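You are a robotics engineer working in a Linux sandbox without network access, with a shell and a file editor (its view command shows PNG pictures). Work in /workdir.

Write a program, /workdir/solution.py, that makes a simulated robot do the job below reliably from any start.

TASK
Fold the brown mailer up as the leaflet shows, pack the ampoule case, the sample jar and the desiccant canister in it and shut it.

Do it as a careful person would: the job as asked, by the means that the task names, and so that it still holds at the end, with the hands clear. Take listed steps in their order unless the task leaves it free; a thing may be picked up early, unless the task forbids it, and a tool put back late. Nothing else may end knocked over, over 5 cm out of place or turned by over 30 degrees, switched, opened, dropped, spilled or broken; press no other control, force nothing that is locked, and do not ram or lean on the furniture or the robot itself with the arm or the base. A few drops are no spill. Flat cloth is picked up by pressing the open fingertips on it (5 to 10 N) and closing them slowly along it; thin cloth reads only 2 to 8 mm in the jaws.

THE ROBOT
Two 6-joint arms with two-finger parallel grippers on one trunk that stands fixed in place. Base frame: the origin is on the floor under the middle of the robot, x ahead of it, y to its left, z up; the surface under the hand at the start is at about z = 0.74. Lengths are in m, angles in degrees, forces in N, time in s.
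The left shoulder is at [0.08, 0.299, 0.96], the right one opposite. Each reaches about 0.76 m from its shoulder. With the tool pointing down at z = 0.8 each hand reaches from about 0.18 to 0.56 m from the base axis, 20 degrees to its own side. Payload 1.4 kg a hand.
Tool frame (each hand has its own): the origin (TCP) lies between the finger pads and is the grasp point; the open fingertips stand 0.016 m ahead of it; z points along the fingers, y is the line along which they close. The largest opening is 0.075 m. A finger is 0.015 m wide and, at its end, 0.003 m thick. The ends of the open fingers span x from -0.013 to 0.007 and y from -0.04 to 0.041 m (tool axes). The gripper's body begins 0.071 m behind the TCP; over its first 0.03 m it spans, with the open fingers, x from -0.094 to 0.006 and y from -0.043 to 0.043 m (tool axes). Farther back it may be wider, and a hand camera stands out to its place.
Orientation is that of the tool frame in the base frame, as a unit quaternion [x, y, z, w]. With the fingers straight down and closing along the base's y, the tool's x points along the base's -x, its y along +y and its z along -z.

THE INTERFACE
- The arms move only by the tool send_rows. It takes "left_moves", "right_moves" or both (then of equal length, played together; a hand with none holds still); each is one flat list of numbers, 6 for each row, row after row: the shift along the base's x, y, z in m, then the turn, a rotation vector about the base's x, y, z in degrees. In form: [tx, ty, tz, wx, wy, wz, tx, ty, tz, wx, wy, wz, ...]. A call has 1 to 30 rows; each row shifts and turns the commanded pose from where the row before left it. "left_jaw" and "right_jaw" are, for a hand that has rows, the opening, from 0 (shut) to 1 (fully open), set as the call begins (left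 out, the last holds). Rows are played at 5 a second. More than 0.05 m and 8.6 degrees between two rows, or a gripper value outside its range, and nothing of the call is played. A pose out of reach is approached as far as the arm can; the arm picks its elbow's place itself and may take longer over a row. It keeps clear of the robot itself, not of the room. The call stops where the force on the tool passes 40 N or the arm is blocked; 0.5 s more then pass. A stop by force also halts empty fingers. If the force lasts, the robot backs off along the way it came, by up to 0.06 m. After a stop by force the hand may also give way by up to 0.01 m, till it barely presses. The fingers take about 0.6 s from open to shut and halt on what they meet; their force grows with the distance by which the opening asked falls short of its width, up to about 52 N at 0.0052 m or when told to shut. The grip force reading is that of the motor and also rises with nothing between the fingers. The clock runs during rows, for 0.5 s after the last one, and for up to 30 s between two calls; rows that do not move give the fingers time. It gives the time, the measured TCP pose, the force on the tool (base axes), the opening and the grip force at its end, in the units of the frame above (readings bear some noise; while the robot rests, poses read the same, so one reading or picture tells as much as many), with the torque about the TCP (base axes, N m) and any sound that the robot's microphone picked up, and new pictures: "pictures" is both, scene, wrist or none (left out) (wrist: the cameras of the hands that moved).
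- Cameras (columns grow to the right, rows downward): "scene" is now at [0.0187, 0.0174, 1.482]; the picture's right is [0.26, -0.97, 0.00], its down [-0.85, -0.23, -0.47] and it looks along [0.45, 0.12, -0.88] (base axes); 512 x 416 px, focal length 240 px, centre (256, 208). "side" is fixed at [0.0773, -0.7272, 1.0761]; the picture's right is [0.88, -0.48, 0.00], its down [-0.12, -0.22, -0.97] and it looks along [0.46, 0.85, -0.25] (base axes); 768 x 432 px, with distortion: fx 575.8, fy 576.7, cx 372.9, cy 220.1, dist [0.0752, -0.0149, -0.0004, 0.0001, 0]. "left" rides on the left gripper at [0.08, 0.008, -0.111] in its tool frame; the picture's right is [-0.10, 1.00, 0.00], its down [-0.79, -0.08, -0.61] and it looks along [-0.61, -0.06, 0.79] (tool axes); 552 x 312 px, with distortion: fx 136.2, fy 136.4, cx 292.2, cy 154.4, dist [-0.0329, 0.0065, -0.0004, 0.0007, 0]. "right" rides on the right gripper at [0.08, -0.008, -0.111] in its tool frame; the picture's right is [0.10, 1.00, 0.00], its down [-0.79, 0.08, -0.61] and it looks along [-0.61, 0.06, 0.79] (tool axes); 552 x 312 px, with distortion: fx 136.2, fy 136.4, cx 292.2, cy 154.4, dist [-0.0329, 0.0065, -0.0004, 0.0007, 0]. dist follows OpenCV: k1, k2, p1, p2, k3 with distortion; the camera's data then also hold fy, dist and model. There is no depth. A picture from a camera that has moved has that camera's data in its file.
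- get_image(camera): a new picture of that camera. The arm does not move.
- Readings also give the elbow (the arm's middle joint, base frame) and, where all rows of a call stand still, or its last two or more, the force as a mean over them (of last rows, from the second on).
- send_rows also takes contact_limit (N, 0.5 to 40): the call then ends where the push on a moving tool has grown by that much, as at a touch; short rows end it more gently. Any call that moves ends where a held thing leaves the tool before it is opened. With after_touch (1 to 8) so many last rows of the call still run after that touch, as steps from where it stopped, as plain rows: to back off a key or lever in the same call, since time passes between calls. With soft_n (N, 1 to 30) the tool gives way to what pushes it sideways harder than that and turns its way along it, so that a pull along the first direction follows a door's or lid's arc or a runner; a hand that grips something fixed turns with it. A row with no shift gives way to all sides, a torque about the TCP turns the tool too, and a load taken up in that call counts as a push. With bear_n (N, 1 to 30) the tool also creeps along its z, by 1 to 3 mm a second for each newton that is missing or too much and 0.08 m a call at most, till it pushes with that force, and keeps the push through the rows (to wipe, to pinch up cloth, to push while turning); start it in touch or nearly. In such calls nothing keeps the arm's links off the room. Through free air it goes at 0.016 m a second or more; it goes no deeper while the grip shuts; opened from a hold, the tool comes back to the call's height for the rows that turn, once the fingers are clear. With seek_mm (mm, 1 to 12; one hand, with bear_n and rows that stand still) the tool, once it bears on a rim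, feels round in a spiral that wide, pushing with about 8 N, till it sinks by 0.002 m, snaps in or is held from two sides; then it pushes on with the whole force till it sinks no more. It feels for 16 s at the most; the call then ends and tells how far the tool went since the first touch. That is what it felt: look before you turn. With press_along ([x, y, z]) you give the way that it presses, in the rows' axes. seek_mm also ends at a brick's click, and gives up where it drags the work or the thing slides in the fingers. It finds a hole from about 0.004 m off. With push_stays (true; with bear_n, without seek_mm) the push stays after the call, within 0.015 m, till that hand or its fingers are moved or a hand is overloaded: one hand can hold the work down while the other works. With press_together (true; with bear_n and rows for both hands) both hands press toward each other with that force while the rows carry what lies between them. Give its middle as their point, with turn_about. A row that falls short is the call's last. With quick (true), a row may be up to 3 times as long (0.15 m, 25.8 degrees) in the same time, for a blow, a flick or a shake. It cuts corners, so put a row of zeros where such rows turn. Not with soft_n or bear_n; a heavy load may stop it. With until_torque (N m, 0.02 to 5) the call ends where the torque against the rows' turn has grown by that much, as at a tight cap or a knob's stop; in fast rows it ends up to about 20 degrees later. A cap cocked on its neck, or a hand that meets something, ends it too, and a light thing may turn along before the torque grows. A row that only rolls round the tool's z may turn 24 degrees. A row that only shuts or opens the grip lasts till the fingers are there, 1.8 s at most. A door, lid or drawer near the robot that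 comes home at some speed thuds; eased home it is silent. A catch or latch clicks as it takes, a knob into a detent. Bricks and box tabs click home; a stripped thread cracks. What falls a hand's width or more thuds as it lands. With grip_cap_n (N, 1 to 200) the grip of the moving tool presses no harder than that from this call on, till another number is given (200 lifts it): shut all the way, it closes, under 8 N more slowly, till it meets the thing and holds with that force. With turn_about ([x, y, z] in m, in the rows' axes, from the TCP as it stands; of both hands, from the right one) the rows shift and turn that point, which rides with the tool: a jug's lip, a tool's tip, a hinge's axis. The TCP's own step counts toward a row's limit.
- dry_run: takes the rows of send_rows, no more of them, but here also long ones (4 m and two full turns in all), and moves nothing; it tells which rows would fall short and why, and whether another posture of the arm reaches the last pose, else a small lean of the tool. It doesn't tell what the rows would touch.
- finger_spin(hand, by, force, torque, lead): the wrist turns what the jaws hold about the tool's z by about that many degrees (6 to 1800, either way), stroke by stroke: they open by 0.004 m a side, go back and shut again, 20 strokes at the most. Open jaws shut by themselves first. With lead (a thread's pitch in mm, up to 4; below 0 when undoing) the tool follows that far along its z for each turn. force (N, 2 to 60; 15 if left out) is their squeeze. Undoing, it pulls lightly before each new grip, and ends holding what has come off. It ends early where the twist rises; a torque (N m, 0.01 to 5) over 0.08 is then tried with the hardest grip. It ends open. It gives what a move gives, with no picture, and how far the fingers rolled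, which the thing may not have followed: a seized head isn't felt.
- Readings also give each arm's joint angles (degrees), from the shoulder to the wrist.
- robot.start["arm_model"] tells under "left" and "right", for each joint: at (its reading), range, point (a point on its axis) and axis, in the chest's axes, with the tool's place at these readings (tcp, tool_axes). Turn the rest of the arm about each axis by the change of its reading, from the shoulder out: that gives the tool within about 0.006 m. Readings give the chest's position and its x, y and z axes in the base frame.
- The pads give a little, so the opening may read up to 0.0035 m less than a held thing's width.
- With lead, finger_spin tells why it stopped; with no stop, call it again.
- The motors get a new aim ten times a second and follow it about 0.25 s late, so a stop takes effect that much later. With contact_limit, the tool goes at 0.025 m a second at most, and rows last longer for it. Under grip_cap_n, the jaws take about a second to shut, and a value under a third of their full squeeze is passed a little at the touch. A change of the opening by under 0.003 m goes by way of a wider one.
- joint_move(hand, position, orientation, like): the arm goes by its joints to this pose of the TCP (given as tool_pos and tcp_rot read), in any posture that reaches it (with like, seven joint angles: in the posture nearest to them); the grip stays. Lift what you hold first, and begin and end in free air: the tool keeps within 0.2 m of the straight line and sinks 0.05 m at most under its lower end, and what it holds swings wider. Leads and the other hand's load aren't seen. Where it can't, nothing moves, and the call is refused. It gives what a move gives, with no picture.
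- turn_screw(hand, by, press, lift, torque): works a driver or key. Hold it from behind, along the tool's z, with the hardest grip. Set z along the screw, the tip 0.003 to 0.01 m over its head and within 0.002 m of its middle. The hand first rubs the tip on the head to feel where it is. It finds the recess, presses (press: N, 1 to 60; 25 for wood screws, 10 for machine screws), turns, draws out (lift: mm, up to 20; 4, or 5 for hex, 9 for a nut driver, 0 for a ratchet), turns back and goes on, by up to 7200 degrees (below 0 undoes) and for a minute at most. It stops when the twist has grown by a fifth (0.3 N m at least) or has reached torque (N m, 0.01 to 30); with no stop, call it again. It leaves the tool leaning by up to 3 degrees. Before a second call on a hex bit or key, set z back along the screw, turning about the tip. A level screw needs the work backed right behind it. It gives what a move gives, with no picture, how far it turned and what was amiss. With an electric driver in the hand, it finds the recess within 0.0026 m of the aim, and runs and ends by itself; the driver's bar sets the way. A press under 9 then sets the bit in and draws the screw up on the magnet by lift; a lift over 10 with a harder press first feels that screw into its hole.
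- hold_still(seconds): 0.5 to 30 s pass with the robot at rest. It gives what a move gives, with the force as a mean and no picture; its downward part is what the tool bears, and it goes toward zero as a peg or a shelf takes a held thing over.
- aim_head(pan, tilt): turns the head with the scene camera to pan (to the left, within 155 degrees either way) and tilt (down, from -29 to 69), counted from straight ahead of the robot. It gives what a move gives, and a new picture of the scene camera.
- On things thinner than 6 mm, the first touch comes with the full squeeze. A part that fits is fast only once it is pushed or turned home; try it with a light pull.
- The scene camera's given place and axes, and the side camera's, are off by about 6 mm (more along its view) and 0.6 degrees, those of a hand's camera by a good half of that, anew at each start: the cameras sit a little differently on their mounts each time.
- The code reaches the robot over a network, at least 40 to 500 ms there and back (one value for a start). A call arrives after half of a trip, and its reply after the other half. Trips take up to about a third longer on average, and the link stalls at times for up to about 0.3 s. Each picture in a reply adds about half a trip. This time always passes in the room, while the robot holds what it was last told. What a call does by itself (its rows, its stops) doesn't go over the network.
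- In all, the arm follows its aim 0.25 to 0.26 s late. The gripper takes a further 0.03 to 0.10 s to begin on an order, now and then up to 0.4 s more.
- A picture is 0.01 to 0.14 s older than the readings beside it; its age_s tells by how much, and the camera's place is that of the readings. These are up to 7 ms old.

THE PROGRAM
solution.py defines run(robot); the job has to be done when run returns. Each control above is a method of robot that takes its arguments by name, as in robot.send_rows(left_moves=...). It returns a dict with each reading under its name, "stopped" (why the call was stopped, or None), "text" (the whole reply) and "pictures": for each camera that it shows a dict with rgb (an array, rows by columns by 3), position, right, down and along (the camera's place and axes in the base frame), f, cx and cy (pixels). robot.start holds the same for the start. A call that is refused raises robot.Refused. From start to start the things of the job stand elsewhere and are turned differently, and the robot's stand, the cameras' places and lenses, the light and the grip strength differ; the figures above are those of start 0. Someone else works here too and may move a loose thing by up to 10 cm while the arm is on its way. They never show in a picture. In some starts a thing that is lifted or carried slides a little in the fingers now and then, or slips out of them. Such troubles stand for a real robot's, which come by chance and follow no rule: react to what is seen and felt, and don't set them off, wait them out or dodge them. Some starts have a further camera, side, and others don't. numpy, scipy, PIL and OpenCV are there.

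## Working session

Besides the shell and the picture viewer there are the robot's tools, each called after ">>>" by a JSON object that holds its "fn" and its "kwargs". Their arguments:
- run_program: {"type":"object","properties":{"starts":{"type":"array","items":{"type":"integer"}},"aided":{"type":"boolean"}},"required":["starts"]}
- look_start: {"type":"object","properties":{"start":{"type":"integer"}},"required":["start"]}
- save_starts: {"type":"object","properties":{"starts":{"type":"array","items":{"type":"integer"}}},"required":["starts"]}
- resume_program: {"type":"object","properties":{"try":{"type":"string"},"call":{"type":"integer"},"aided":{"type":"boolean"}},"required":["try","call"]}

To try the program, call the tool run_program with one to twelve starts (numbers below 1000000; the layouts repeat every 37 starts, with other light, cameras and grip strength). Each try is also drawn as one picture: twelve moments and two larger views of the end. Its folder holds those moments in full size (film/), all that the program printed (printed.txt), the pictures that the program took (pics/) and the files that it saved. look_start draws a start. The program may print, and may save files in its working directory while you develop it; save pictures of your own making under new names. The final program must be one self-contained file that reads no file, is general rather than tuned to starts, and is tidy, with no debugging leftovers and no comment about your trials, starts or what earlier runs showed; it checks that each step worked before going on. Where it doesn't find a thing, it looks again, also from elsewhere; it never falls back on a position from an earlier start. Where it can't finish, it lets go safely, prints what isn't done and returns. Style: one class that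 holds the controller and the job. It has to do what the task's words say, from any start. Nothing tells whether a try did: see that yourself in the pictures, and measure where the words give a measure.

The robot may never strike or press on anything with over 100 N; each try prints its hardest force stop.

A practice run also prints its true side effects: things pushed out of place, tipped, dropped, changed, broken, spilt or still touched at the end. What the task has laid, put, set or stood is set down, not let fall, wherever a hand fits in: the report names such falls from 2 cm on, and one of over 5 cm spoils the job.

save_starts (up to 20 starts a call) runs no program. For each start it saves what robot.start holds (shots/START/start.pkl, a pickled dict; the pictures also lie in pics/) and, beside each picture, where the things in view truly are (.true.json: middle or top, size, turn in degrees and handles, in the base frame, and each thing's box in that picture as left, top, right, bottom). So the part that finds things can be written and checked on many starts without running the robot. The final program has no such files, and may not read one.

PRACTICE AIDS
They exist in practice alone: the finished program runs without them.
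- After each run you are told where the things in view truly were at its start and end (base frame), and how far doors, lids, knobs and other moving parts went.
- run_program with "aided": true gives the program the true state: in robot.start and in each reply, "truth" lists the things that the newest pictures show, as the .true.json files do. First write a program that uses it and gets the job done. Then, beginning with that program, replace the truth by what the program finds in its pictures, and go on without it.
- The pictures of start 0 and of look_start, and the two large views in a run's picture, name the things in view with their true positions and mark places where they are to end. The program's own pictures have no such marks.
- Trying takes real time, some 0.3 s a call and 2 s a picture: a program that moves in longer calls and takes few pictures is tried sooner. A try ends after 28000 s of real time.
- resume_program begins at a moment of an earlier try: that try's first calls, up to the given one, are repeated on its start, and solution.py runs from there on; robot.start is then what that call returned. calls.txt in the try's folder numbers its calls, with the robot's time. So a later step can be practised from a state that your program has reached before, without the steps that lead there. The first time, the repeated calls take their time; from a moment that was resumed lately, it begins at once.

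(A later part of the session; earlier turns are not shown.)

>>> {"fn": "run_program", "kwargs": {"starts": [312,313,314,315,316,317,318,319,320,321,322,323]}}

```text
start 312: the program ran to its end; ended at 970 s after 398 calls; force stops 0; side effects: none; picture: runs/096_start312/film.png
truly, at the start (base frame, m): brown mailer middle [0.558, 0.219, 0.741], turned 33.0 degrees; ampoule case middle [0.374, -0.132, 0.749], turned -56.0 degrees; brown mailer inside top [0.556, 0.223, 0.743], turned 33.0 degrees; sample jar middle [0.386, 0.519, 0.752], turned -30.0 degrees; desiccant canister middle [0.637, 0.405, 0.748], turned 83.0 degrees; brown mailer left lid wing middle [0.381, 0.3, 0.741], turned to 0.0 degrees (shut 90.0, open 0.0); brown mailer tuck flap middle [0.424, 0.422, 0.741], turned to -0.0 degrees (shut 90.0, open 0.0); brown mailer left inner wall middle [0.402, 0.117, 0.741], turned to 0.0 degrees (shut 90.0, open 0.0); brown mailer lid middle [0.467, 0.357, 0.741], turned to -0.0 degrees (shut 90.0, open 0.0); brown mailer left wall top middle [0.429, 0.134, 0.741], turned to 0.0 degrees (shut 90.0, open 0.0); brown mailer left back ear middle [0.418, 0.225, 0.741], turned to 0.0 degrees (shut 90.0, open 0.0); brown mailer left outer wall middle [0.456, 0.152, 0.741], turned to -0.0 degrees (shut 90.0, open 0.0); brown mailer back wall middle [0.512, 0.289, 0.741], turned to -0.0 degrees (shut 90.0, open 0.0); brown mailer left front ear middle [0.508, 0.089, 0.741], turned to -0.0 degrees (shut 90.0, open 0.0); brown mailer right lid wing middle [0.553, 0.414, 0.741], turned to 0.0 degrees (shut 90.0, open 0.0); brown mailer right back ear middle [0.608, 0.35, 0.741], turned to 0.0 degrees (shut 90.0, open 0.0)
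truly, at the end (base frame, m): brown mailer middle [0.424, 0.075, 0.741], turned -90.0 degrees; ampoule case middle [0.423, 0.036, 0.752], turned -180.0 degrees; brown mailer inside top [0.428, 0.075, 0.743], turned -90.0 degrees; sample jar middle [0.442, 0.109, 0.755], turned -96.0 degrees; desiccant canister middle [0.408, 0.082, 0.751], turned 75.0 degrees; brown mailer left wall top middle [0.424, 0.165, 0.8], turned to 81.6 degrees (shut 90.0, open 0.0); brown mailer left front ear middle [0.394, 0.165, 0.769], turned to 89.8 degrees (shut 90.0, open 0.0); brown mailer left outer wall middle [0.424, 0.169, 0.771], turned to 89.6 degrees (shut 90.0, open 0.0); brown mailer left inner wall middle [0.424, 0.162, 0.772], turned to 97.6 degrees (shut 90.0, open 0.0); brown mailer left lid wing middle [0.43, 0.154, 0.776], turned to 99.2 degrees (shut 90.0, open 0.0); brown mailer left back ear middle [0.456, 0.165, 0.771], turned to 89.8 degrees (shut 90.0, open 0.0); hose plug middle [0.445, -0.395, 0.747], turned -180.0 degrees; brown mailer lid middle [0.43, 0.075, 0.797], turned to 96.6 degrees (shut 90.0, open 0.0); hose plug middle [0.4, -0.44, 0.747], turned -180.0 degrees; hose plug middle [0.49, -0.355, 0.747], turned -180.0 degrees; brown mailer front wall middle [0.37, 0.075, 0.77], turned to 90.1 degrees (shut 90.0, open 0.0)
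truly, parts that move: brown mailer left lid wing turns from 90 (shut) to 0 (open) degrees: 0 at the start, 0 to 172 on the way, 99.2 at the end; brown mailer tuck flap turns from 90 (shut) to 0 (open) degrees: -0 at the start, -1.2 to 116.4 on the way, 82.4 at the end; brown mailer left inner wall turns from 90 (shut) to 0 (open) degrees: 0 at the start, 0 to 110.7 on the way, 97.6 at the end; brown mailer lid turns from 90 (shut) to 0 (open) degrees: -0 at the start, -84.5 to 96.6 on the way, 96.6 at the end; brown mailer left wall top turns from 90 (shut) to 0 (open) degrees: 0 at the start, -0.2 to 99.4 on the way, 81.6 at the end; brown mailer left back ear turns from 90 (shut) to 0 (open) degrees: 0 at the start, -76.7 to 165.7 on the way, 89.8 at the end; brown mailer left outer wall turns from 90 (shut) to 0 (open) degrees: -0 at the start, -0 to 90.5 on the way, 89.6 at the end; brown mailer back wall turns from 90 (shut) to 0 (open) degrees: -0 at the start, -1.1 to 160.5 on the way, 85.9 at the end
The mailer is folded, packed and shut.

start 313: the program ran to its end; ended at 837 s after 374 calls; force stops 0; side effects: none; picture: runs/096_start313/film.png
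truly, at the start (base frame, m): brown mailer middle [0.358, 0.028, 0.741], turned -103.0 degrees; ampoule case middle [0.257, -0.258, 0.749], turned 16.0 degrees; brown mailer inside top [0.362, 0.027, 0.743], turned -103.0 degrees; sample jar middle [0.269, 0.287, 0.752], turned -170.0 degrees; desiccant canister middle [0.415, 0.32, 0.748], turned -20.0 degrees; brown mailer right front ear middle [0.253, -0.065, 0.741], turned to -0.0 degrees (shut 90.0, open 0.0); brown mailer right outer wall middle [0.331, -0.092, 0.741], turned to -0.0 degrees (shut 90.0, open 0.0); brown mailer right wall top middle [0.323, -0.123, 0.741], turned to 0.0 degrees (shut 90.0, open 0.0); brown mailer right inner wall middle [0.316, -0.154, 0.741], turned to 0.0 degrees (shut 90.0, open 0.0); brown mailer front wall middle [0.277, 0.046, 0.741], turned to 0.0 degrees (shut 90.0, open 0.0); brown mailer right back ear middle [0.412, -0.101, 0.741], turned to 0.0 degrees (shut 90.0, open 0.0); brown mailer back wall middle [0.439, 0.009, 0.741], turned to -0.0 degrees (shut 90.0, open 0.0); brown mailer left front ear middle [0.304, 0.157, 0.741], turned to -0.0 degrees (shut 90.0, open 0.0); brown mailer left inner wall middle [0.399, 0.21, 0.741], turned to 0.0 degrees (shut 90.0, open 0.0); brown mailer left wall top middle [0.392, 0.179, 0.741], turned to 0.0 degrees (shut 90.0, open 0.0); brown mailer right lid wing middle [0.496, -0.11, 0.741], turned to 0.0 degrees (shut 90.0, open 0.0)
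truly, at the end (base frame, m): brown mailer middle [0.437, 0.057, 0.741], turned -88.0 degrees; ampoule case middle [0.439, 0.012, 0.752], turned 3.0 degrees; brown mailer inside top [0.441, 0.057, 0.743], turned -88.0 degrees; sample jar middle [0.454, 0.091, 0.755], turned -99.0 degrees; desiccant canister middle [0.414, 0.061, 0.751], turned -28.0 degrees; brown mailer left wall top middle [0.434, 0.147, 0.8], turned to 81.6 degrees (shut 90.0, open 0.0); brown mailer left front ear middle [0.403, 0.146, 0.769], turned to 89.6 degrees (shut 90.0, open 0.0); brown mailer left outer wall middle [0.433, 0.15, 0.771], turned to 89.6 degrees (shut 90.0, open 0.0); brown mailer left inner wall middle [0.434, 0.143, 0.772], turned to 97.6 degrees (shut 90.0, open 0.0); brown mailer left lid wing middle [0.441, 0.136, 0.776], turned to 99.2 degrees (shut 90.0, open 0.0); brown mailer left back ear middle [0.466, 0.148, 0.771], turned to 89.7 degrees (shut 90.0, open 0.0); hose plug middle [0.39, -0.455, 0.747], turned -180.0 degrees; brown mailer lid middle [0.444, 0.057, 0.797], turned to 97.6 degrees (shut 90.0, open 0.0); hose plug middle [0.345, -0.495, 0.747], turned -180.0 degrees; brown mailer front wall middle [0.383, 0.055, 0.77], turned to 90.1 degrees (shut 90.0, open 0.0); brown mailer tuck flap middle [0.389, 0.055, 0.769], turned to 81.2 degrees (shut 90.0, open 0.0)
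truly, parts that move: brown mailer right front ear turns from 90 (shut) to 0 (open) degrees: -0 at the start, -76.3 to 151.4 on the way, 89.5 at the end; brown mailer right outer wall turns from 90 (shut) to 0 (open) degrees: -0 at the start, -0 to 90.5 on the way, 89.5 at the end; brown mailer right wall top turns from 90 (shut) to 0 (open) degrees: 0 at the start, 0 to 99.5 on the way, 82.1 at the end; brown mailer right inner wall turns from 90 (shut) to 0 (open) degrees: 0 at the start, 0 to 110.1 on the way, 97.1 at the end; brown mailer front wall turns from 90 (shut) to 0 (open) degrees: 0 at the start, 0 to 160.3 on the way, 90.1 at the end; brown mailer right back ear turns from 90 (shut) to 0 (open) degrees: 0 at the start, -74.8 to 171.4 on the way, 89.6 at the end; brown mailer back wall turns from 90 (shut) to 0 (open) degrees: -0 at the start, -1.3 to 159.9 on the way, 84.9 at the end; brown mailer left front ear turns from 90 (shut) to 0 (open) degrees: -0 at the start, -76.3 to 165.2 on the way, 89.6 at the end
Setback with setting the desiccant canister aside: the desiccant canister has moved
The mailer is folded, packed and shut.

start 314: the program ran to its end; ended at 983 s after 419 calls; force stops 0; side effects: none; picture: runs/096_start314/film.png
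truly, at the start (base frame, m): brown mailer middle [0.378, 0.115, 0.741], turned -114.0 degrees; ampoule case middle [0.394, -0.197, 0.749], turned -147.0 degrees; brown mailer inside top [0.381, 0.113, 0.743], turned -114.0 degrees; sample jar middle [0.321, 0.362, 0.752], turned 52.0 degrees; desiccant canister middle [0.596, 0.23, 0.748], turned 110.0 degrees; brown mailer right inner wall middle [0.302, -0.055, 0.741], turned to 0.0 degrees (shut 90.0, open 0.0); brown mailer right wall top middle [0.315, -0.026, 0.741], turned to 0.0 degrees (shut 90.0, open 0.0); brown mailer right outer wall middle [0.328, 0.003, 0.741], turned to -0.0 degrees (shut 90.0, open 0.0); brown mailer right front ear middle [0.257, 0.045, 0.741], turned to -0.0 degrees (shut 90.0, open 0.0); brown mailer left front ear middle [0.35, 0.252, 0.741], turned to -0.0 degrees (shut 90.0, open 0.0); brown mailer right back ear middle [0.406, -0.022, 0.741], turned to 0.0 degrees (shut 90.0, open 0.0); brown mailer left wall top middle [0.441, 0.256, 0.741], turned to 0.0 degrees (shut 90.0, open 0.0); brown mailer left inner wall middle [0.454, 0.285, 0.741], turned to 0.0 degrees (shut 90.0, open 0.0); brown mailer left outer wall middle [0.428, 0.227, 0.741], turned to -0.0 degrees (shut 90.0, open 0.0); brown mailer front wall middle [0.302, 0.149, 0.741], turned to 0.0 degrees (shut 90.0, open 0.0); brown mailer right lid wing middle [0.486, -0.047, 0.741], turned to 0.0 degrees (shut 90.0, open 0.0)
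truly, at the end (base frame, m): brown mailer middle [0.448, 0.054, 0.741], turned -91.0 degrees; ampoule case middle [0.448, 0.011, 0.752], turned 179.0 degrees; brown mailer inside top [0.452, 0.054, 0.743], turned -91.0 degrees; sample jar middle [0.472, 0.088, 0.755], turned 38.0 degrees; desiccant canister middle [0.431, 0.065, 0.751], turned 118.0 degrees; brown mailer left wall top middle [0.448, 0.144, 0.799], turned to 92.9 degrees (shut 90.0, open 0.0); brown mailer left front ear middle [0.418, 0.145, 0.769], turned to 89.5 degrees (shut 90.0, open 0.0); hose plug middle [0.39, -0.405, 0.747], turned -180.0 degrees; brown mailer left outer wall middle [0.448, 0.148, 0.771], turned to 89.5 degrees (shut 90.0, open 0.0); brown mailer left inner wall middle [0.448, 0.141, 0.771], turned to 86.4 degrees (shut 90.0, open 0.0); hose plug middle [0.345, -0.445, 0.747], turned -180.0 degrees; brown mailer left lid wing middle [0.455, 0.133, 0.776], turned to 99.1 degrees (shut 90.0, open 0.0); brown mailer left back ear middle [0.481, 0.144, 0.771], turned to 89.6 degrees (shut 90.0, open 0.0); hose plug middle [0.3, -0.49, 0.747], turned -180.0 degrees; brown mailer lid middle [0.454, 0.054, 0.797], turned to 97.5 degrees (shut 90.0, open 0.0); brown mailer front wall middle [0.394, 0.055, 0.77], turned to 89.8 degrees (shut 90.0, open 0.0)
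truly, parts that move: brown mailer right inner wall turns from 90 (shut) to 0 (open) degrees: 0 at the start, 0 to 109.3 on the way, 96.9 at the end; brown mailer right wall top turns from 90 (shut) to 0 (open) degrees: 0 at the start, 0 to 99.5 on the way, 82.3 at the end; brown mailer right outer wall turns from 90 (shut) to 0 (open) degrees: -0 at the start, -0 to 90.5 on the way, 89.5 at the end; brown mailer right front ear turns from 90 (shut) to 0 (open) degrees: -0 at the start, -75.3 to 152.3 on the way, 89.5 at the end; brown mailer left front ear turns from 90 (shut) to 0 (open) degrees: -0 at the start, -75.3 to 159.5 on the way, 89.5 at the end; brown mailer right back ear turns from 90 (shut) to 0 (open) degrees: 0 at the start, -76 to 162.7 on the way, 89.4 at the end; brown mailer left wall top turns from 90 (shut) to 0 (open) degrees: 0 at the start, -0.1 to 99.2 on the way, 92.9 at the end; brown mailer left inner wall turns from 90 (shut) to 0 (open) degrees: 0 at the start, -0.1 to 110.6 on the way, 86.4 at the end
Setback with locking the left side: stopped in row 2 (left hand): the held thing left the tool; the commanded pose is now the measured one
Setback with packing the desiccant canister: the desiccant canister has moved
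The mailer is folded, packed and shut.

start 315: the program ran to its end; ended at 956 s after 402 calls; force stops 0; side effects: none; picture: runs/096_start315/film.png
truly, at the start (base frame, m): brown mailer middle [0.394, 0.014, 0.741], turned -43.0 degrees; ampoule case middle [0.412, -0.241, 0.749], turned 162.0 degrees; brown mailer inside top [0.397, 0.017, 0.743], turned -43.0 degrees; sample jar middle [0.438, 0.32, 0.752], turned 54.0 degrees; desiccant canister middle [0.374, 0.232, 0.748], turned 72.0 degrees; brown mailer left back ear middle [0.367, 0.151, 0.741], turned to 0.0 degrees (shut 90.0, open 0.0); brown mailer left wall top middle [0.281, 0.119, 0.741], turned to 0.0 degrees (shut 90.0, open 0.0); brown mailer left lid wing middle [0.432, 0.205, 0.741], turned to 0.0 degrees (shut 90.0, open 0.0); brown mailer left inner wall middle [0.258, 0.141, 0.741], turned to 0.0 degrees (shut 90.0, open 0.0); brown mailer left outer wall middle [0.305, 0.097, 0.741], turned to -0.0 degrees (shut 90.0, open 0.0); brown mailer front wall middle [0.338, -0.047, 0.741], turned to 0.0 degrees (shut 90.0, open 0.0); brown mailer left front ear middle [0.256, 0.032, 0.741], turned to -0.0 degrees (shut 90.0, open 0.0); brown mailer back wall middle [0.451, 0.075, 0.741], turned to -0.0 degrees (shut 90.0, open 0.0); brown mailer lid middle [0.507, 0.134, 0.741], turned to -0.0 degrees (shut 90.0, open 0.0); brown mailer right front ear middle [0.422, -0.123, 0.741], turned to -0.0 degrees (shut 90.0, open 0.0); brown mailer tuck flap middle [0.56, 0.191, 0.741], turned to -0.0 degrees (shut 90.0, open 0.0)
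truly, at the end (base frame, m): brown mailer middle [0.436, 0.054, 0.741], turned -90.0 degrees; ampoule case middle [0.435, 0.012, 0.752], turned -180.0 degrees; brown mailer inside top [0.44, 0.054, 0.743], turned -90.0 degrees; sample jar middle [0.452, 0.088, 0.755], turned 53.0 degrees; desiccant canister middle [0.419, 0.06, 0.751], turned 85.0 degrees; brown mailer left wall top middle [0.436, 0.144, 0.8], turned to 81.5 degrees (shut 90.0, open 0.0); brown mailer left front ear middle [0.405, 0.144, 0.769], turned to 89.7 degrees (shut 90.0, open 0.0); hose plug middle [0.39, -0.405, 0.747], turned -180.0 degrees; brown mailer left outer wall middle [0.436, 0.148, 0.771], turned to 89.6 degrees (shut 90.0, open 0.0); brown mailer left inner wall middle [0.436, 0.14, 0.772], turned to 97.7 degrees (shut 90.0, open 0.0); brown mailer left lid wing middle [0.442, 0.133, 0.776], turned to 99.1 degrees (shut 90.0, open 0.0); hose plug middle [0.345, -0.445, 0.747], turned -180.0 degrees; brown mailer left back ear middle [0.468, 0.144, 0.771], turned to 89.7 degrees (shut 90.0, open 0.0); hose plug middle [0.3, -0.49, 0.747], turned -180.0 degrees; brown mailer lid middle [0.442, 0.054, 0.797], turned to 96.7 degrees (shut 90.0, open 0.0); brown mailer front wall middle [0.382, 0.054, 0.77], turned to 89.3 degrees (shut 90.0, open 0.0)
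truly, parts that move: brown mailer left back ear turns from 90 (shut) to 0 (open) degrees: 0 at the start, -77.7 to 162.6 on the way, 89.7 at the end; brown mailer left wall top turns from 90 (shut) to 0 (open) degrees: 0 at the start, -0.2 to 99.4 on the way, 81.5 at the end; brown mailer left lid wing turns from 90 (shut) to 0 (open) degrees: 0 at the start, 0 to 172 on the way, 99.1 at the end; brown mailer left inner wall turns from 90 (shut) to 0 (open) degrees: 0 at the start, -0.2 to 110.5 on the way, 97.7 at the end; brown mailer left outer wall turns from 90 (shut) to 0 (open) degrees: -0 at the start, -0 to 90.5 on the way, 89.6 at the end; brown mailer front wall turns from 90 (shut) to 0 (open) degrees: 0 at the start, 0 to 160.3 on the way, 89.3 at the end; brown mailer left front ear turns from 90 (shut) to 0 (open) degrees: -0 at the start, -76 to 164.2 on the way, 89.7 at the end; brown mailer back wall turns from 90 (shut) to 0 (open) degrees: -0 at the start, -1.5 to 160.8 on the way, 85.8 at the end
Setback with the front wall: stopped in row 4 (right hand): the arm was blocked; the commanded pose is now the measured one
The mailer is folded, packed and shut.

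start 316: the program ran to its end; ended at 849 s after 367 calls; force stops 0; side effects: none; picture: runs/096_start316/film.png
truly, at the start (base frame, m): brown mailer middle [0.408, 0.095, 0.741], turned -66.0 degrees; ampoule case middle [0.518, -0.223, 0.749], turned -59.0 degrees; brown mailer inside top [0.412, 0.096, 0.743], turned -66.0 degrees; sample jar middle [0.489, 0.397, 0.752], turned 55.0 degrees; desiccant canister middle [0.419, 0.429, 0.748], turned -14.0 degrees; brown mailer left inner wall middle [0.333, 0.266, 0.741], turned to 0.0 degrees (shut 90.0, open 0.0); brown mailer left wall top middle [0.345, 0.236, 0.741], turned to 0.0 degrees (shut 90.0, open 0.0); brown mailer right front ear middle [0.379, -0.042, 0.741], turned to -0.0 degrees (shut 90.0, open 0.0); brown mailer front wall middle [0.332, 0.061, 0.741], turned to 0.0 degrees (shut 90.0, open 0.0); brown mailer left outer wall middle [0.359, 0.207, 0.741], turned to -0.0 degrees (shut 90.0, open 0.0); brown mailer left back ear middle [0.437, 0.232, 0.741], turned to 0.0 degrees (shut 90.0, open 0.0); brown mailer left front ear middle [0.287, 0.166, 0.741], turned to -0.0 degrees (shut 90.0, open 0.0); brown mailer right outer wall middle [0.457, -0.017, 0.741], turned to -0.0 degrees (shut 90.0, open 0.0); brown mailer right wall top middle [0.47, -0.047, 0.741], turned to 0.0 degrees (shut 90.0, open 0.0); brown mailer left lid wing middle [0.517, 0.256, 0.741], turned to 0.0 degrees (shut 90.0, open 0.0); brown mailer right inner wall middle [0.483, -0.076, 0.741], turned to 0.0 degrees (shut 90.0, open 0.0)
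truly, at the end (base frame, m): brown mailer middle [0.449, 0.055, 0.741], turned -89.0 degrees; ampoule case middle [0.448, 0.014, 0.752], turned 2.0 degrees; brown mailer inside top [0.453, 0.056, 0.743], turned -89.0 degrees; sample jar middle [0.469, 0.094, 0.755], turned 76.0 degrees; desiccant canister middle [0.432, 0.065, 0.751], turned -93.0 degrees; brown mailer left wall top middle [0.447, 0.146, 0.799], turned to 92.9 degrees (shut 90.0, open 0.0); brown mailer left front ear middle [0.417, 0.145, 0.769], turned to 90.0 degrees (shut 90.0, open 0.0); brown mailer left outer wall middle [0.447, 0.149, 0.771], turned to 89.5 degrees (shut 90.0, open 0.0); brown mailer left inner wall middle [0.447, 0.142, 0.771], turned to 86.4 degrees (shut 90.0, open 0.0); brown mailer left lid wing middle [0.455, 0.134, 0.776], turned to 99.4 degrees (shut 90.0, open 0.0); brown mailer left back ear middle [0.48, 0.146, 0.771], turned to 89.9 degrees (shut 90.0, open 0.0); hose plug middle [0.44, -0.455, 0.747], turned -180.0 degrees; brown mailer lid middle [0.456, 0.056, 0.797], turned to 97.6 degrees (shut 90.0, open 0.0); hose plug middle [0.395, -0.495, 0.747], turned -180.0 degrees; brown mailer front wall middle [0.395, 0.054, 0.77], turned to 89.5 degrees (shut 90.0, open 0.0); brown mailer tuck flap middle [0.401, 0.054, 0.769], turned to 81.2 degrees (shut 90.0, open 0.0)
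truly, parts that move: brown mailer left inner wall turns from 90 (shut) to 0 (open) degrees: 0 at the start, -0.1 to 110.2 on the way, 86.4 at the end; brown mailer left wall top turns from 90 (shut) to 0 (open) degrees: 0 at the start, -0.2 to 99.3 on the way, 92.9 at the end; brown mailer right front ear turns from 90 (shut) to 0 (open) degrees: -0 at the start, -75.2 to 149.2 on the way, 89.5 at the end; brown mailer front wall turns from 90 (shut) to 0 (open) degrees: 0 at the start, 0 to 160 on the way, 89.5 at the end; brown mailer left outer wall turns from 90 (shut) to 0 (open) degrees: -0 at the start, -0 to 90.5 on the way, 89.5 at the end; brown mailer left back ear turns from 90 (shut) to 0 (open) degrees: 0 at the start, -76.6 to 163.5 on the way, 89.9 at the end; brown mailer left front ear turns from 90 (shut) to 0 (open) degrees: -0 at the start, -75.2 to 164.3 on the way, 90 at the end; brown mailer right outer wall turns from 90 (shut) to 0 (open) degrees: -0 at the start, -0 to 90.5 on the way, 89.5 at the end
The mailer is folded, packed and shut.

start 317: the program ran to its end; ended at 962 s after 394 calls; force stops 0; side effects: none; picture: runs/096_start317/film.png
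truly, at the start (base frame, m): brown mailer middle [0.446, -0.065, 0.741], turned -1.0 degrees; ampoule case middle [0.42, -0.268, 0.749], turned 160.0 degrees; brown mailer inside top [0.446, -0.061, 0.743], turned -1.0 degrees; sample jar middle [0.44, 0.257, 0.752], turned 96.0 degrees; desiccant canister middle [0.299, 0.229, 0.748], turned 94.0 degrees; brown mailer left lid wing middle [0.345, 0.101, 0.741], turned to 0.0 degrees (shut 90.0, open 0.0); brown mailer left back ear middle [0.334, 0.017, 0.741], turned to 0.0 degrees (shut 90.0, open 0.0); brown mailer lid middle [0.448, 0.099, 0.741], turned to -0.0 degrees (shut 90.0, open 0.0); brown mailer left inner wall middle [0.26, -0.063, 0.741], turned to -0.0 degrees (shut 90.0, open 0.0); brown mailer left wall top middle [0.291, -0.064, 0.741], turned to -0.0 degrees (shut 90.0, open 0.0); brown mailer tuck flap middle [0.449, 0.177, 0.741], turned to -0.0 degrees (shut 90.0, open 0.0); brown mailer left outer wall middle [0.324, -0.064, 0.741], turned to -0.0 degrees (shut 90.0, open 0.0); brown mailer back wall middle [0.447, 0.018, 0.741], turned to -0.0 degrees (shut 90.0, open 0.0); brown mailer left front ear middle [0.332, -0.146, 0.741], turned to -0.0 degrees (shut 90.0, open 0.0); brown mailer right lid wing middle [0.551, 0.098, 0.741], turned to 0.0 degrees (shut 90.0, open 0.0); brown mailer front wall middle [0.445, -0.148, 0.741], turned to 0.0 degrees (shut 90.0, open 0.0)
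truly, at the end (base frame, m): brown mailer middle [0.445, 0.048, 0.741], turned -90.0 degrees; ampoule case middle [0.445, 0.007, 0.752], turned 179.0 degrees; brown mailer inside top [0.449, 0.048, 0.743], turned -90.0 degrees; sample jar middle [0.463, 0.084, 0.755], turned 102.0 degrees; desiccant canister middle [0.428, 0.054, 0.751], turned 141.0 degrees; brown mailer left wall top middle [0.445, 0.138, 0.799], turned to 93.0 degrees (shut 90.0, open 0.0); brown mailer left front ear middle [0.415, 0.138, 0.769], turned to 89.5 degrees (shut 90.0, open 0.0); brown mailer left outer wall middle [0.445, 0.141, 0.771], turned to 89.5 degrees (shut 90.0, open 0.0); brown mailer left inner wall middle [0.445, 0.134, 0.771], turned to 86.3 degrees (shut 90.0, open 0.0); brown mailer left lid wing middle [0.451, 0.127, 0.776], turned to 99.2 degrees (shut 90.0, open 0.0); brown mailer left back ear middle [0.478, 0.138, 0.771], turned to 89.6 degrees (shut 90.0, open 0.0); hose plug middle [0.44, -0.455, 0.747], turned -180.0 degrees; brown mailer lid middle [0.451, 0.048, 0.797], turned to 96.8 degrees (shut 90.0, open 0.0); hose plug middle [0.395, -0.495, 0.747], turned -180.0 degrees; brown mailer right wall top middle [0.444, -0.042, 0.8], turned to 81.5 degrees (shut 90.0, open 0.0); brown mailer front wall middle [0.391, 0.048, 0.77], turned to 89.9 degrees (shut 90.0, open 0.0)
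truly, parts that move: brown mailer left lid wing turns from 90 (shut) to 0 (open) degrees: 0 at the start, 0 to 172 on the way, 99.2 at the end; brown mailer left back ear turns from 90 (shut) to 0 (open) degrees: 0 at the start, -77.3 to 157.5 on the way, 89.6 at the end; brown mailer lid turns from 90 (shut) to 0 (open) degrees: -0 at the start, -84.2 to 96.9 on the way, 96.8 at the end; brown mailer left inner wall turns from 90 (shut) to 0 (open) degrees: -0 at the start, -0.1 to 110 on the way, 86.3 at the end; brown mailer left wall top turns from 90 (shut) to 0 (open) degrees: -0 at the start, -0 to 99.3 on the way, 93 at the end; brown mailer tuck flap turns from 90 (shut) to 0 (open) degrees: -0 at the start, -2.5 to 116.3 on the way, 82.1 at the end; brown mailer left outer wall turns from 90 (shut) to 0 (open) degrees: -0 at the start, -0 to 90.5 on the way, 89.5 at the end; brown mailer back wall turns from 90 (shut) to 0 (open) degrees: -0 at the start, -0.5 to 160.7 on the way, 85.7 at the end
The mailer is folded, packed and shut.

start 318: the program ran to its end; ended at 890 s after 397 calls; force stops 1, the hardest at 40 N; side effects: none; picture: runs/096_start318/film.png
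truly, at the start (base frame, m): brown mailer middle [0.542, 0.031, 0.741], turned 22.0 degrees; ampoule case middle [0.551, -0.174, 0.749], turned 56.0 degrees; brown mailer inside top [0.54, 0.035, 0.743], turned 22.0 degrees; sample jar middle [0.437, 0.324, 0.752], turned -83.0 degrees; desiccant canister middle [0.519, 0.35, 0.748], turned 58.0 degrees; brown mailer left inner wall middle [0.369, -0.039, 0.741], turned to 0.0 degrees (shut 90.0, open 0.0); brown mailer left wall top middle [0.398, -0.027, 0.741], turned to -0.0 degrees (shut 90.0, open 0.0); brown mailer left outer wall middle [0.428, -0.015, 0.741], turned to -0.0 degrees (shut 90.0, open 0.0); brown mailer left back ear middle [0.406, 0.064, 0.741], turned to 0.0 degrees (shut 90.0, open 0.0); brown mailer left front ear middle [0.467, -0.087, 0.741], turned to -0.0 degrees (shut 90.0, open 0.0); brown mailer left lid wing middle [0.384, 0.145, 0.741], turned to 0.0 degrees (shut 90.0, open 0.0); brown mailer tuck flap middle [0.45, 0.255, 0.741], turned to -0.0 degrees (shut 90.0, open 0.0); brown mailer lid middle [0.48, 0.183, 0.741], turned to -0.0 degrees (shut 90.0, open 0.0); brown mailer back wall middle [0.51, 0.108, 0.741], turned to -0.0 degrees (shut 90.0, open 0.0); brown mailer front wall middle [0.573, -0.045, 0.741], turned to 0.0 degrees (shut 90.0, open 0.0); brown mailer right lid wing middle [0.575, 0.223, 0.741], turned to 0.0 degrees (shut 90.0, open 0.0)
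truly, at the end (base frame, m): brown mailer middle [0.442, 0.051, 0.741], turned -90.0 degrees; ampoule case middle [0.442, 0.009, 0.752], turned 1.0 degrees; brown mailer inside top [0.446, 0.051, 0.743], turned -90.0 degrees; sample jar middle [0.457, 0.085, 0.755], turned -82.0 degrees; desiccant canister middle [0.421, 0.06, 0.751], turned 54.0 degrees; brown mailer left wall top middle [0.441, 0.141, 0.8], turned to 82.5 degrees (shut 90.0, open 0.0); brown mailer left front ear middle [0.41, 0.141, 0.769], turned to 89.5 degrees (shut 90.0, open 0.0); brown mailer left outer wall middle [0.441, 0.145, 0.771], turned to 89.5 degrees (shut 90.0, open 0.0); brown mailer left inner wall middle [0.441, 0.137, 0.772], turned to 96.7 degrees (shut 90.0, open 0.0); brown mailer left lid wing middle [0.448, 0.13, 0.776], turned to 99.2 degrees (shut 90.0, open 0.0); brown mailer left back ear middle [0.474, 0.141, 0.771], turned to 89.6 degrees (shut 90.0, open 0.0); brown mailer lid middle [0.449, 0.051, 0.797], turned to 97.9 degrees (shut 90.0, open 0.0); brown mailer front wall middle [0.388, 0.051, 0.77], turned to 89.6 degrees (shut 90.0, open 0.0); brown mailer tuck flap middle [0.394, 0.051, 0.769], turned to 80.8 degrees (shut 90.0, open 0.0); brown mailer right wall top middle [0.442, -0.039, 0.8], turned to 83.0 degrees (shut 90.0, open 0.0); brown mailer right front ear middle [0.412, -0.039, 0.769], turned to 89.5 degrees (shut 90.0, open 0.0)
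truly, parts that move: brown mailer left inner wall turns from 90 (shut) to 0 (open) degrees: 0 at the start, 0 to 110.2 on the way, 96.7 at the end; brown mailer left wall top turns from 90 (shut) to 0 (open) degrees: -0 at the start, -0 to 99.2 on the way, 82.5 at the end; brown mailer left outer wall turns from 90 (shut) to 0 (open) degrees: -0 at the start, -0 to 90.5 on the way, 89.5 at the end; brown mailer left back ear turns from 90 (shut) to 0 (open) degrees: 0 at the start, -76.6 to 160.2 on the way, 89.6 at the end; brown mailer left front ear turns from 90 (shut) to 0 (open) degrees: -0 at the start, -76.8 to 159.8 on the way, 89.5 at the end; brown mailer left lid wing turns from 90 (shut) to 0 (open) degrees: 0 at the start, 0 to 172 on the way, 99.2 at the end; brown mailer tuck flap turns from 90 (shut) to 0 (open) degrees: -0 at the start, -1.5 to 116.4 on the way, 80.8 at the end; brown mailer lid turns from 90 (shut) to 0 (open) degrees: -0 at the start, -84.8 to 98 on the way, 97.9 at the end
The mailer is folded, packed and shut.

start 319: the program ran to its end; ended at 928 s after 419 calls; force stops 0; side effects: none; picture: runs/096_start319/film.png
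truly, at the start (base frame, m): brown mailer middle [0.423, 0.011, 0.741], turned -143.0 degrees; ampoule case middle [0.402, -0.285, 0.749], turned 38.0 degrees; brown mailer inside top [0.425, 0.008, 0.743], turned -143.0 degrees; sample jar middle [0.676, 0.238, 0.752], turned 163.0 degrees; desiccant canister middle [0.708, 0.101, 0.748], turned -58.0 degrees; brown mailer right inner wall middle [0.273, -0.1, 0.741], turned to 0.0 degrees (shut 90.0, open 0.0); brown mailer right wall top middle [0.298, -0.081, 0.741], turned to 0.0 degrees (shut 90.0, open 0.0); brown mailer right outer wall middle [0.324, -0.062, 0.741], turned to -0.0 degrees (shut 90.0, open 0.0); brown mailer right back ear middle [0.38, -0.122, 0.741], turned to 0.0 degrees (shut 90.0, open 0.0); brown mailer front wall middle [0.373, 0.078, 0.741], turned to -0.0 degrees (shut 90.0, open 0.0); brown mailer right front ear middle [0.283, 0.009, 0.741], turned to -0.0 degrees (shut 90.0, open 0.0); brown mailer right lid wing middle [0.438, -0.183, 0.741], turned to 0.0 degrees (shut 90.0, open 0.0); brown mailer left front ear middle [0.465, 0.144, 0.741], turned to -0.0 degrees (shut 90.0, open 0.0); brown mailer back wall middle [0.472, -0.056, 0.741], turned to -0.0 degrees (shut 90.0, open 0.0); brown mailer lid middle [0.521, -0.121, 0.741], turned to -0.0 degrees (shut 90.0, open 0.0); brown mailer left outer wall middle [0.521, 0.084, 0.741], turned to -0.0 degrees (shut 90.0, open 0.0)
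truly, at the end (base frame, m): brown mailer middle [0.449, -0.039, 0.741], turned -88.0 degrees; ampoule case middle [0.451, -0.081, 0.752], turned 2.0 degrees; brown mailer inside top [0.453, -0.039, 0.743], turned -88.0 degrees; sample jar middle [0.459, -0.001, 0.755], turned 170.0 degrees; desiccant canister middle [0.426, -0.031, 0.751], turned -37.0 degrees; brown mailer right wall top middle [0.452, -0.129, 0.799], turned to 92.6 degrees (shut 90.0, open 0.0); brown mailer right front ear middle [0.421, -0.13, 0.769], turned to 89.5 degrees (shut 90.0, open 0.0); brown mailer right outer wall middle [0.452, -0.133, 0.771], turned to 89.5 degrees (shut 90.0, open 0.0); brown mailer right inner wall middle [0.452, -0.125, 0.771], turned to 86.7 degrees (shut 90.0, open 0.0); brown mailer right lid wing middle [0.458, -0.118, 0.776], turned to 98.9 degrees (shut 90.0, open 0.0); brown mailer right back ear middle [0.485, -0.128, 0.771], turned to 89.5 degrees (shut 90.0, open 0.0); brown mailer left wall top middle [0.446, 0.051, 0.799], turned to 93.0 degrees (shut 90.0, open 0.0); hose plug middle [0.131, -0.421, 0.747], turned 135.0 degrees; brown mailer lid middle [0.455, -0.039, 0.797], turned to 97.5 degrees (shut 90.0, open 0.0); brown mailer left front ear middle [0.415, 0.05, 0.769], turned to 89.5 degrees (shut 90.0, open 0.0); brown mailer front wall middle [0.394, -0.041, 0.77], turned to 89.3 degrees (shut 90.0, open 0.0)
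truly, parts that move: brown mailer right inner wall turns from 90 (shut) to 0 (open) degrees: 0 at the start, 0 to 110.5 on the way, 86.7 at the end; brown mailer right wall top turns from 90 (shut) to 0 (open) degrees: 0 at the start, 0 to 99.4 on the way, 92.6 at the end; brown mailer right outer wall turns from 90 (shut) to 0 (open) degrees: -0 at the start, -0.3 to 90.4 on the way, 89.5 at the end; brown mailer right back ear turns from 90 (shut) to 0 (open) degrees: 0 at the start, -75.5 to 170.7 on the way, 89.5 at the end; brown mailer front wall turns from 90 (shut) to 0 (open) degrees: -0 at the start, -0 to 160.5 on the way, 89.3 at the end; brown mailer right front ear turns from 90 (shut) to 0 (open) degrees: -0 at the start, -76.9 to 153.6 on the way, 89.5 at the end; brown mailer right lid wing turns from 90 (shut) to 0 (open) degrees: 0 at the start, 0 to 172 on the way, 98.9 at the end; brown mailer left front ear turns from 90 (shut) to 0 (open) degrees: -0 at the start, -76.9 to 165.2 on the way, 89.5 at the end
Setback with setting the ampoule case aside: stopped in row 11 (right hand): the held thing left the tool; the commanded pose is now the measured one
The mailer is folded, packed and shut.

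start 320: the program ran to its end; ended at 880 s after 405 calls; force stops 0; side effects: none; picture: runs/096_start320/film.png
truly, at the start (base frame, m): brown mailer middle [0.443, 0.049, 0.741], turned -93.0 degrees; ampoule case middle [0.384, -0.234, 0.749], turned 46.0 degrees; brown mailer inside top [0.447, 0.049, 0.743], turned -93.0 degrees; sample jar middle [0.546, 0.314, 0.752], turned -2.0 degrees; desiccant canister middle [0.49, 0.356, 0.748], turned 176.0 degrees; brown mailer left front ear middle [0.368, 0.167, 0.741], turned to -0.0 degrees (shut 90.0, open 0.0); brown mailer left inner wall middle [0.453, 0.236, 0.741], turned to 0.0 degrees (shut 90.0, open 0.0); brown mailer left wall top middle [0.452, 0.204, 0.741], turned to 0.0 degrees (shut 90.0, open 0.0); brown mailer left outer wall middle [0.45, 0.171, 0.741], turned to -0.0 degrees (shut 90.0, open 0.0); brown mailer right front ear middle [0.355, -0.06, 0.741], turned to -0.0 degrees (shut 90.0, open 0.0); brown mailer front wall middle [0.36, 0.054, 0.741], turned to 0.0 degrees (shut 90.0, open 0.0); brown mailer left back ear middle [0.531, 0.158, 0.741], turned to 0.0 degrees (shut 90.0, open 0.0); brown mailer right outer wall middle [0.436, -0.073, 0.741], turned to -0.0 degrees (shut 90.0, open 0.0); brown mailer right wall top middle [0.434, -0.105, 0.741], turned to 0.0 degrees (shut 90.0, open 0.0); brown mailer right inner wall middle [0.432, -0.137, 0.741], turned to 0.0 degrees (shut 90.0, open 0.0); brown mailer back wall middle [0.526, 0.044, 0.741], turned to -0.0 degrees (shut 90.0, open 0.0)
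truly, at the end (base frame, m): brown mailer middle [0.455, 0.047, 0.741], turned -84.0 degrees; ampoule case middle [0.461, 0.009, 0.752], turned 6.0 degrees; brown mailer inside top [0.459, 0.048, 0.743], turned -84.0 degrees; sample jar middle [0.467, 0.089, 0.755], turned 1.0 degrees; desiccant canister middle [0.432, 0.057, 0.751], turned 175.0 degrees; brown mailer left wall top middle [0.446, 0.137, 0.8], turned to 83.9 degrees (shut 90.0, open 0.0); brown mailer left front ear middle [0.415, 0.134, 0.769], turned to 89.5 degrees (shut 90.0, open 0.0); brown mailer left outer wall middle [0.445, 0.14, 0.771], turned to 89.5 degrees (shut 90.0, open 0.0); brown mailer left inner wall middle [0.446, 0.133, 0.772], turned to 95.4 degrees (shut 90.0, open 0.0); brown mailer left lid wing middle [0.455, 0.126, 0.776], turned to 99.2 degrees (shut 90.0, open 0.0); brown mailer left back ear middle [0.479, 0.14, 0.772], turned to 89.6 degrees (shut 90.0, open 0.0); hose plug middle [0.44, -0.455, 0.747], turned -180.0 degrees; hose plug middle [0.395, -0.495, 0.747], turned -180.0 degrees; brown mailer lid middle [0.463, 0.048, 0.797], turned to 98.9 degrees (shut 90.0, open 0.0); brown mailer right wall top middle [0.465, -0.042, 0.8], turned to 80.8 degrees (shut 90.0, open 0.0); brown mailer front wall middle [0.401, 0.042, 0.77], turned to 89.6 degrees (shut 90.0, open 0.0)
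truly, parts that move: brown mailer left front ear turns from 90 (shut) to 0 (open) degrees: -0 at the start, -71.3 to 158.6 on the way, 89.5 at the end; brown mailer left inner wall turns from 90 (shut) to 0 (open) degrees: 0 at the start, 0 to 110.6 on the way, 95.4 at the end; brown mailer left wall top turns from 90 (shut) to 0 (open) degrees: 0 at the start, -0.1 to 99.4 on the way, 83.9 at the end; brown mailer left outer wall turns from 90 (shut) to 0 (open) degrees: -0 at the start, -0.1 to 90.5 on the way, 89.5 at the end; brown mailer right front ear turns from 90 (shut) to 0 (open) degrees: -0 at the start, -71.3 to 151.4 on the way, 89.5 at the end; brown mailer front wall turns from 90 (shut) to 0 (open) degrees: 0 at the start, 0 to 158.8 on the way, 89.6 at the end; brown mailer left back ear turns from 90 (shut) to 0 (open) degrees: 0 at the start, -77.5 to 158.7 on the way, 89.6 at the end; brown mailer right outer wall turns from 90 (shut) to 0 (open) degrees: -0 at the start, -0 to 90.5 on the way, 89.6 at the end
Setback with shutting the lid: the fingers do not hold the tuck against the wings
The mailer is folded, packed and shut.

start 321: the program ran to its end; ended at 945 s after 411 calls; force stops 0; side effects: none; picture: runs/096_start321/film.png
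truly, at the start (base frame, m): brown mailer middle [0.326, 0.147, 0.741], turned -94.0 degrees; ampoule case middle [0.49, -0.207, 0.749], turned -59.0 degrees; brown mailer inside top [0.33, 0.147, 0.743], turned -94.0 degrees; sample jar middle [0.481, 0.323, 0.752], turned 78.0 degrees; desiccant canister middle [0.476, 0.428, 0.748], turned 67.0 degrees; brown mailer left inner wall middle [0.339, 0.334, 0.741], turned to 0.0 degrees (shut 90.0, open 0.0); brown mailer left wall top middle [0.337, 0.302, 0.741], turned to 0.0 degrees (shut 90.0, open 0.0); brown mailer right front ear middle [0.236, 0.04, 0.741], turned to -0.0 degrees (shut 90.0, open 0.0); brown mailer right wall top middle [0.314, -0.007, 0.741], turned to 0.0 degrees (shut 90.0, open 0.0); brown mailer right outer wall middle [0.317, 0.025, 0.741], turned to -0.0 degrees (shut 90.0, open 0.0); brown mailer left outer wall middle [0.335, 0.27, 0.741], turned to -0.0 degrees (shut 90.0, open 0.0); brown mailer right inner wall middle [0.312, -0.039, 0.741], turned to 0.0 degrees (shut 90.0, open 0.0); brown mailer left front ear middle [0.253, 0.267, 0.741], turned to -0.0 degrees (shut 90.0, open 0.0); brown mailer left back ear middle [0.415, 0.255, 0.741], turned to 0.0 degrees (shut 90.0, open 0.0); brown mailer right back ear middle [0.399, 0.028, 0.741], turned to 0.0 degrees (shut 90.0, open 0.0); brown mailer front wall middle [0.243, 0.154, 0.741], turned to 0.0 degrees (shut 90.0, open 0.0)
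truly, at the end (base frame, m): brown mailer middle [0.432, 0.053, 0.741], turned -87.0 degrees; ampoule case middle [0.437, 0.013, 0.752], turned 3.0 degrees; brown mailer inside top [0.436, 0.053, 0.743], turned -87.0 degrees; sample jar middle [0.447, 0.092, 0.755], turned 81.0 degrees; desiccant canister middle [0.409, 0.063, 0.751], turned 54.0 degrees; brown mailer left wall top middle [0.428, 0.143, 0.799], turned to 92.9 degrees (shut 90.0, open 0.0); brown mailer left front ear middle [0.398, 0.142, 0.769], turned to 89.5 degrees (shut 90.0, open 0.0); brown mailer left outer wall middle [0.428, 0.147, 0.771], turned to 89.5 degrees (shut 90.0, open 0.0); brown mailer left inner wall middle [0.428, 0.139, 0.771], turned to 86.3 degrees (shut 90.0, open 0.0); brown mailer left lid wing middle [0.436, 0.132, 0.776], turned to 99.3 degrees (shut 90.0, open 0.0); hose plug middle [0.39, -0.405, 0.747], turned -180.0 degrees; brown mailer left back ear middle [0.461, 0.145, 0.771], turned to 89.4 degrees (shut 90.0, open 0.0); hose plug middle [0.345, -0.445, 0.747], turned -180.0 degrees; brown mailer lid middle [0.439, 0.053, 0.797], turned to 97.5 degrees (shut 90.0, open 0.0); hose plug middle [0.3, -0.49, 0.747], turned -180.0 degrees; brown mailer front wall middle [0.378, 0.05, 0.77], turned to 89.5 degrees (shut 90.0, open 0.0)
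truly, parts that move: brown mailer left inner wall turns from 90 (shut) to 0 (open) degrees: 0 at the start, -0.1 to 111.1 on the way, 86.3 at the end; brown mailer left wall top turns from 90 (shut) to 0 (open) degrees: 0 at the start, -0.2 to 99.3 on the way, 92.9 at the end; brown mailer right front ear turns from 90 (shut) to 0 (open) degrees: -0 at the start, -75.7 to 150.5 on the way, 89.5 at the end; brown mailer right wall top turns from 90 (shut) to 0 (open) degrees: 0 at the start, 0 to 99.3 on the way, 83 at the end; brown mailer right outer wall turns from 90 (shut) to 0 (open) degrees: -0 at the start, -0 to 90.5 on the way, 89.5 at the end; brown mailer left outer wall turns from 90 (shut) to 0 (open) degrees: -0 at the start, -0 to 90.5 on the way, 89.5 at the end; brown mailer right inner wall turns from 90 (shut) to 0 (open) degrees: 0 at the start, 0 to 110.2 on the way, 96.3 at the end; brown mailer left front ear turns from 90 (shut) to 0 (open) degrees: -0 at the start, -75.7 to 162.9 on the way, 89.5 at the end
Setback with the front wall: stopped in row 5 (right hand): the arm was blocked; the commanded pose is now the measured one
The mailer is folded, packed and shut.

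start 322: the program ran to its end; ended at 924 s after 376 calls; force stops 0; side effects: none; picture: runs/096_start322/film.png
truly, at the start (base frame, m): brown mailer middle [0.444, 0.139, 0.741], turned 143.0 degrees; ampoule case middle [0.42, -0.237, 0.749], turned -62.0 degrees; brown mailer inside top [0.441, 0.136, 0.743], turned 143.0 degrees; sample jar middle [0.508, 0.315, 0.752], turned 3.0 degrees; desiccant canister middle [0.439, 0.413, 0.748], turned -29.0 degrees; brown mailer tuck flap middle [0.298, -0.054, 0.741], turned to -0.0 degrees (shut 90.0, open 0.0); brown mailer lid middle [0.344, 0.008, 0.741], turned to -0.0 degrees (shut 90.0, open 0.0); brown mailer right lid wing middle [0.262, 0.07, 0.741], turned to 0.0 degrees (shut 90.0, open 0.0); brown mailer right inner wall middle [0.295, 0.252, 0.741], turned to 0.0 degrees (shut 90.0, open 0.0); brown mailer right wall top middle [0.32, 0.233, 0.741], turned to 0.0 degrees (shut 90.0, open 0.0); brown mailer back wall middle [0.393, 0.073, 0.741], turned to -0.0 degrees (shut 90.0, open 0.0); brown mailer right outer wall middle [0.346, 0.213, 0.741], turned to -0.0 degrees (shut 90.0, open 0.0); brown mailer left lid wing middle [0.426, -0.055, 0.741], turned to 0.0 degrees (shut 90.0, open 0.0); brown mailer right front ear middle [0.402, 0.273, 0.741], turned to -0.0 degrees (shut 90.0, open 0.0); brown mailer right back ear middle [0.304, 0.143, 0.741], turned to 0.0 degrees (shut 90.0, open 0.0); brown mailer left back ear middle [0.485, 0.005, 0.741], turned to 0.0 degrees (shut 90.0, open 0.0)
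truly, at the end (base frame, m): brown mailer middle [0.446, 0.053, 0.741], turned -88.0 degrees; ampoule case middle [0.452, 0.013, 0.752], turned 2.0 degrees; brown mailer inside top [0.45, 0.053, 0.743], turned -88.0 degrees; sample jar middle [0.46, 0.089, 0.755], turned 3.0 degrees; desiccant canister middle [0.429, 0.06, 0.751], turned -12.0 degrees; brown mailer left wall top middle [0.443, 0.143, 0.8], turned to 82.6 degrees (shut 90.0, open 0.0); brown mailer left front ear middle [0.412, 0.142, 0.769], turned to 89.5 degrees (shut 90.0, open 0.0); brown mailer left outer wall middle [0.443, 0.147, 0.771], turned to 89.5 degrees (shut 90.0, open 0.0); brown mailer left inner wall middle [0.443, 0.14, 0.772], turned to 96.6 degrees (shut 90.0, open 0.0); brown mailer left lid wing middle [0.45, 0.132, 0.776], turned to 99.5 degrees (shut 90.0, open 0.0); brown mailer left back ear middle [0.476, 0.144, 0.771], turned to 89.6 degrees (shut 90.0, open 0.0); hose plug middle [0.44, -0.455, 0.747], turned -180.0 degrees; brown mailer lid middle [0.453, 0.053, 0.797], turned to 97.6 degrees (shut 90.0, open 0.0); hose plug middle [0.395, -0.495, 0.747], turned -180.0 degrees; brown mailer front wall middle [0.391, 0.051, 0.77], turned to 89.1 degrees (shut 90.0, open 0.0); brown mailer tuck flap middle [0.398, 0.052, 0.769], turned to 81.1 degrees (shut 90.0, open 0.0)
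truly, parts that move: brown mailer tuck flap turns from 90 (shut) to 0 (open) degrees: -0 at the start, -1.9 to 116.3 on the way, 81.1 at the end; brown mailer lid turns from 90 (shut) to 0 (open) degrees: -0 at the start, -83 to 97.7 on the way, 97.6 at the end; brown mailer right lid wing turns from 90 (shut) to 0 (open) degrees: 0 at the start, 0 to 172 on the way, 99.3 at the end; brown mailer right inner wall turns from 90 (shut) to 0 (open) degrees: 0 at the start, 0 to 110.9 on the way, 98.2 at the end; brown mailer right wall top turns from 90 (shut) to 0 (open) degrees: 0 at the start, 0 to 99.4 on the way, 81 at the end; brown mailer back wall turns from 90 (shut) to 0 (open) degrees: -0 at the start, -0.4 to 160.5 on the way, 84.8 at the end; brown mailer right outer wall turns from 90 (shut) to 0 (open) degrees: -0 at the start, -0.4 to 90.5 on the way, 89.6 at the end; brown mailer left lid wing turns from 90 (shut) to 0 (open) degrees: 0 at the start, 0 to 172 on the way, 99.5 at the end
The mailer is folded, packed and shut.

start 323: the program ran to its end; ended at 836 s after 373 calls; force stops 0; side effects: none; picture: runs/096_start323/film.png
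truly, at the start (base frame, m): brown mailer middle [0.475, 0.176, 0.741], turned -127.0 degrees; ampoule case middle [0.326, -0.146, 0.749], turned -103.0 degrees; brown mailer inside top [0.479, 0.174, 0.743], turned -127.0 degrees; sample jar middle [0.502, 0.399, 0.752], turned -130.0 degrees; desiccant canister middle [0.369, 0.455, 0.748], turned 80.0 degrees; brown mailer right inner wall middle [0.363, 0.027, 0.741], turned to 0.0 degrees (shut 90.0, open 0.0); brown mailer right wall top middle [0.382, 0.053, 0.741], turned to 0.0 degrees (shut 90.0, open 0.0); brown mailer right front ear middle [0.342, 0.135, 0.741], turned to -0.0 degrees (shut 90.0, open 0.0); brown mailer right outer wall middle [0.402, 0.079, 0.741], turned to -0.0 degrees (shut 90.0, open 0.0); brown mailer front wall middle [0.409, 0.226, 0.741], turned to 0.0 degrees (shut 90.0, open 0.0); brown mailer right back ear middle [0.472, 0.036, 0.741], turned to 0.0 degrees (shut 90.0, open 0.0); brown mailer left front ear middle [0.479, 0.316, 0.741], turned to -0.0 degrees (shut 90.0, open 0.0); brown mailer left outer wall middle [0.549, 0.274, 0.741], turned to -0.0 degrees (shut 90.0, open 0.0); brown mailer right lid wing middle [0.545, -0.006, 0.741], turned to 0.0 degrees (shut 90.0, open 0.0); brown mailer back wall middle [0.542, 0.126, 0.741], turned to -0.0 degrees (shut 90.0, open 0.0); brown mailer left wall top middle [0.569, 0.3, 0.741], turned to 0.0 degrees (shut 90.0, open 0.0)
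truly, at the end (base frame, m): brown mailer middle [0.44, 0.073, 0.741], turned -90.0 degrees; ampoule case middle [0.439, 0.033, 0.752], turned 179.0 degrees; brown mailer inside top [0.444, 0.073, 0.743], turned -90.0 degrees; sample jar middle [0.458, 0.109, 0.755], turned -142.0 degrees; desiccant canister middle [0.422, 0.084, 0.751], turned 55.0 degrees; brown mailer left wall top middle [0.441, 0.163, 0.8], turned to 82.1 degrees (shut 90.0, open 0.0); brown mailer left front ear middle [0.41, 0.163, 0.769], turned to 90.0 degrees (shut 90.0, open 0.0); brown mailer left outer wall middle [0.441, 0.166, 0.771], turned to 89.6 degrees (shut 90.0, open 0.0); brown mailer left inner wall middle [0.441, 0.159, 0.772], turned to 97.1 degrees (shut 90.0, open 0.0); hose plug middle [0.395, -0.395, 0.747], turned -180.0 degrees; brown mailer left lid wing middle [0.447, 0.151, 0.776], turned to 99.2 degrees (shut 90.0, open 0.0); hose plug middle [0.44, -0.355, 0.747], turned -180.0 degrees; hose plug middle [0.35, -0.44, 0.747], turned -180.0 degrees; brown mailer left back ear middle [0.473, 0.162, 0.771], turned to 89.9 degrees (shut 90.0, open 0.0); brown mailer lid middle [0.446, 0.073, 0.797], turned to 96.5 degrees (shut 90.0, open 0.0); hose plug middle [0.305, -0.475, 0.747], turned -180.0 degrees
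truly, parts that move: brown mailer right inner wall turns from 90 (shut) to 0 (open) degrees: 0 at the start, 0 to 111.1 on the way, 86 at the end; brown mailer right wall top turns from 90 (shut) to 0 (open) degrees: 0 at the start, -0.1 to 99.2 on the way, 93.3 at the end; brown mailer right front ear turns from 90 (shut) to 0 (open) degrees: -0 at the start, -75.8 to 152.6 on the way, 89.5 at the end; brown mailer right outer wall turns from 90 (shut) to 0 (open) degrees: -0 at the start, -0.5 to 90.5 on the way, 89.5 at the end; brown mailer front wall turns from 90 (shut) to 0 (open) degrees: 0 at the start, 0 to 160.2 on the way, 89.9 at the end; brown mailer right back ear turns from 90 (shut) to 0 (open) degrees: 0 at the start, -78 to 168.8 on the way, 89.5 at the end; brown mailer left front ear turns from 90 (shut) to 0 (open) degrees: -0 at the start, -75.8 to 167.3 on the way, 90 at the end; brown mailer left outer wall turns from 90 (shut) to 0 (open) degrees: -0 at the start, -0 to 90.5 on the way, 89.6 at the end
Setback with the front wall: stopped in row 5 (right hand): the arm was blocked; the commanded pose is now the measured one
The mailer is folded, packed and shut.
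```

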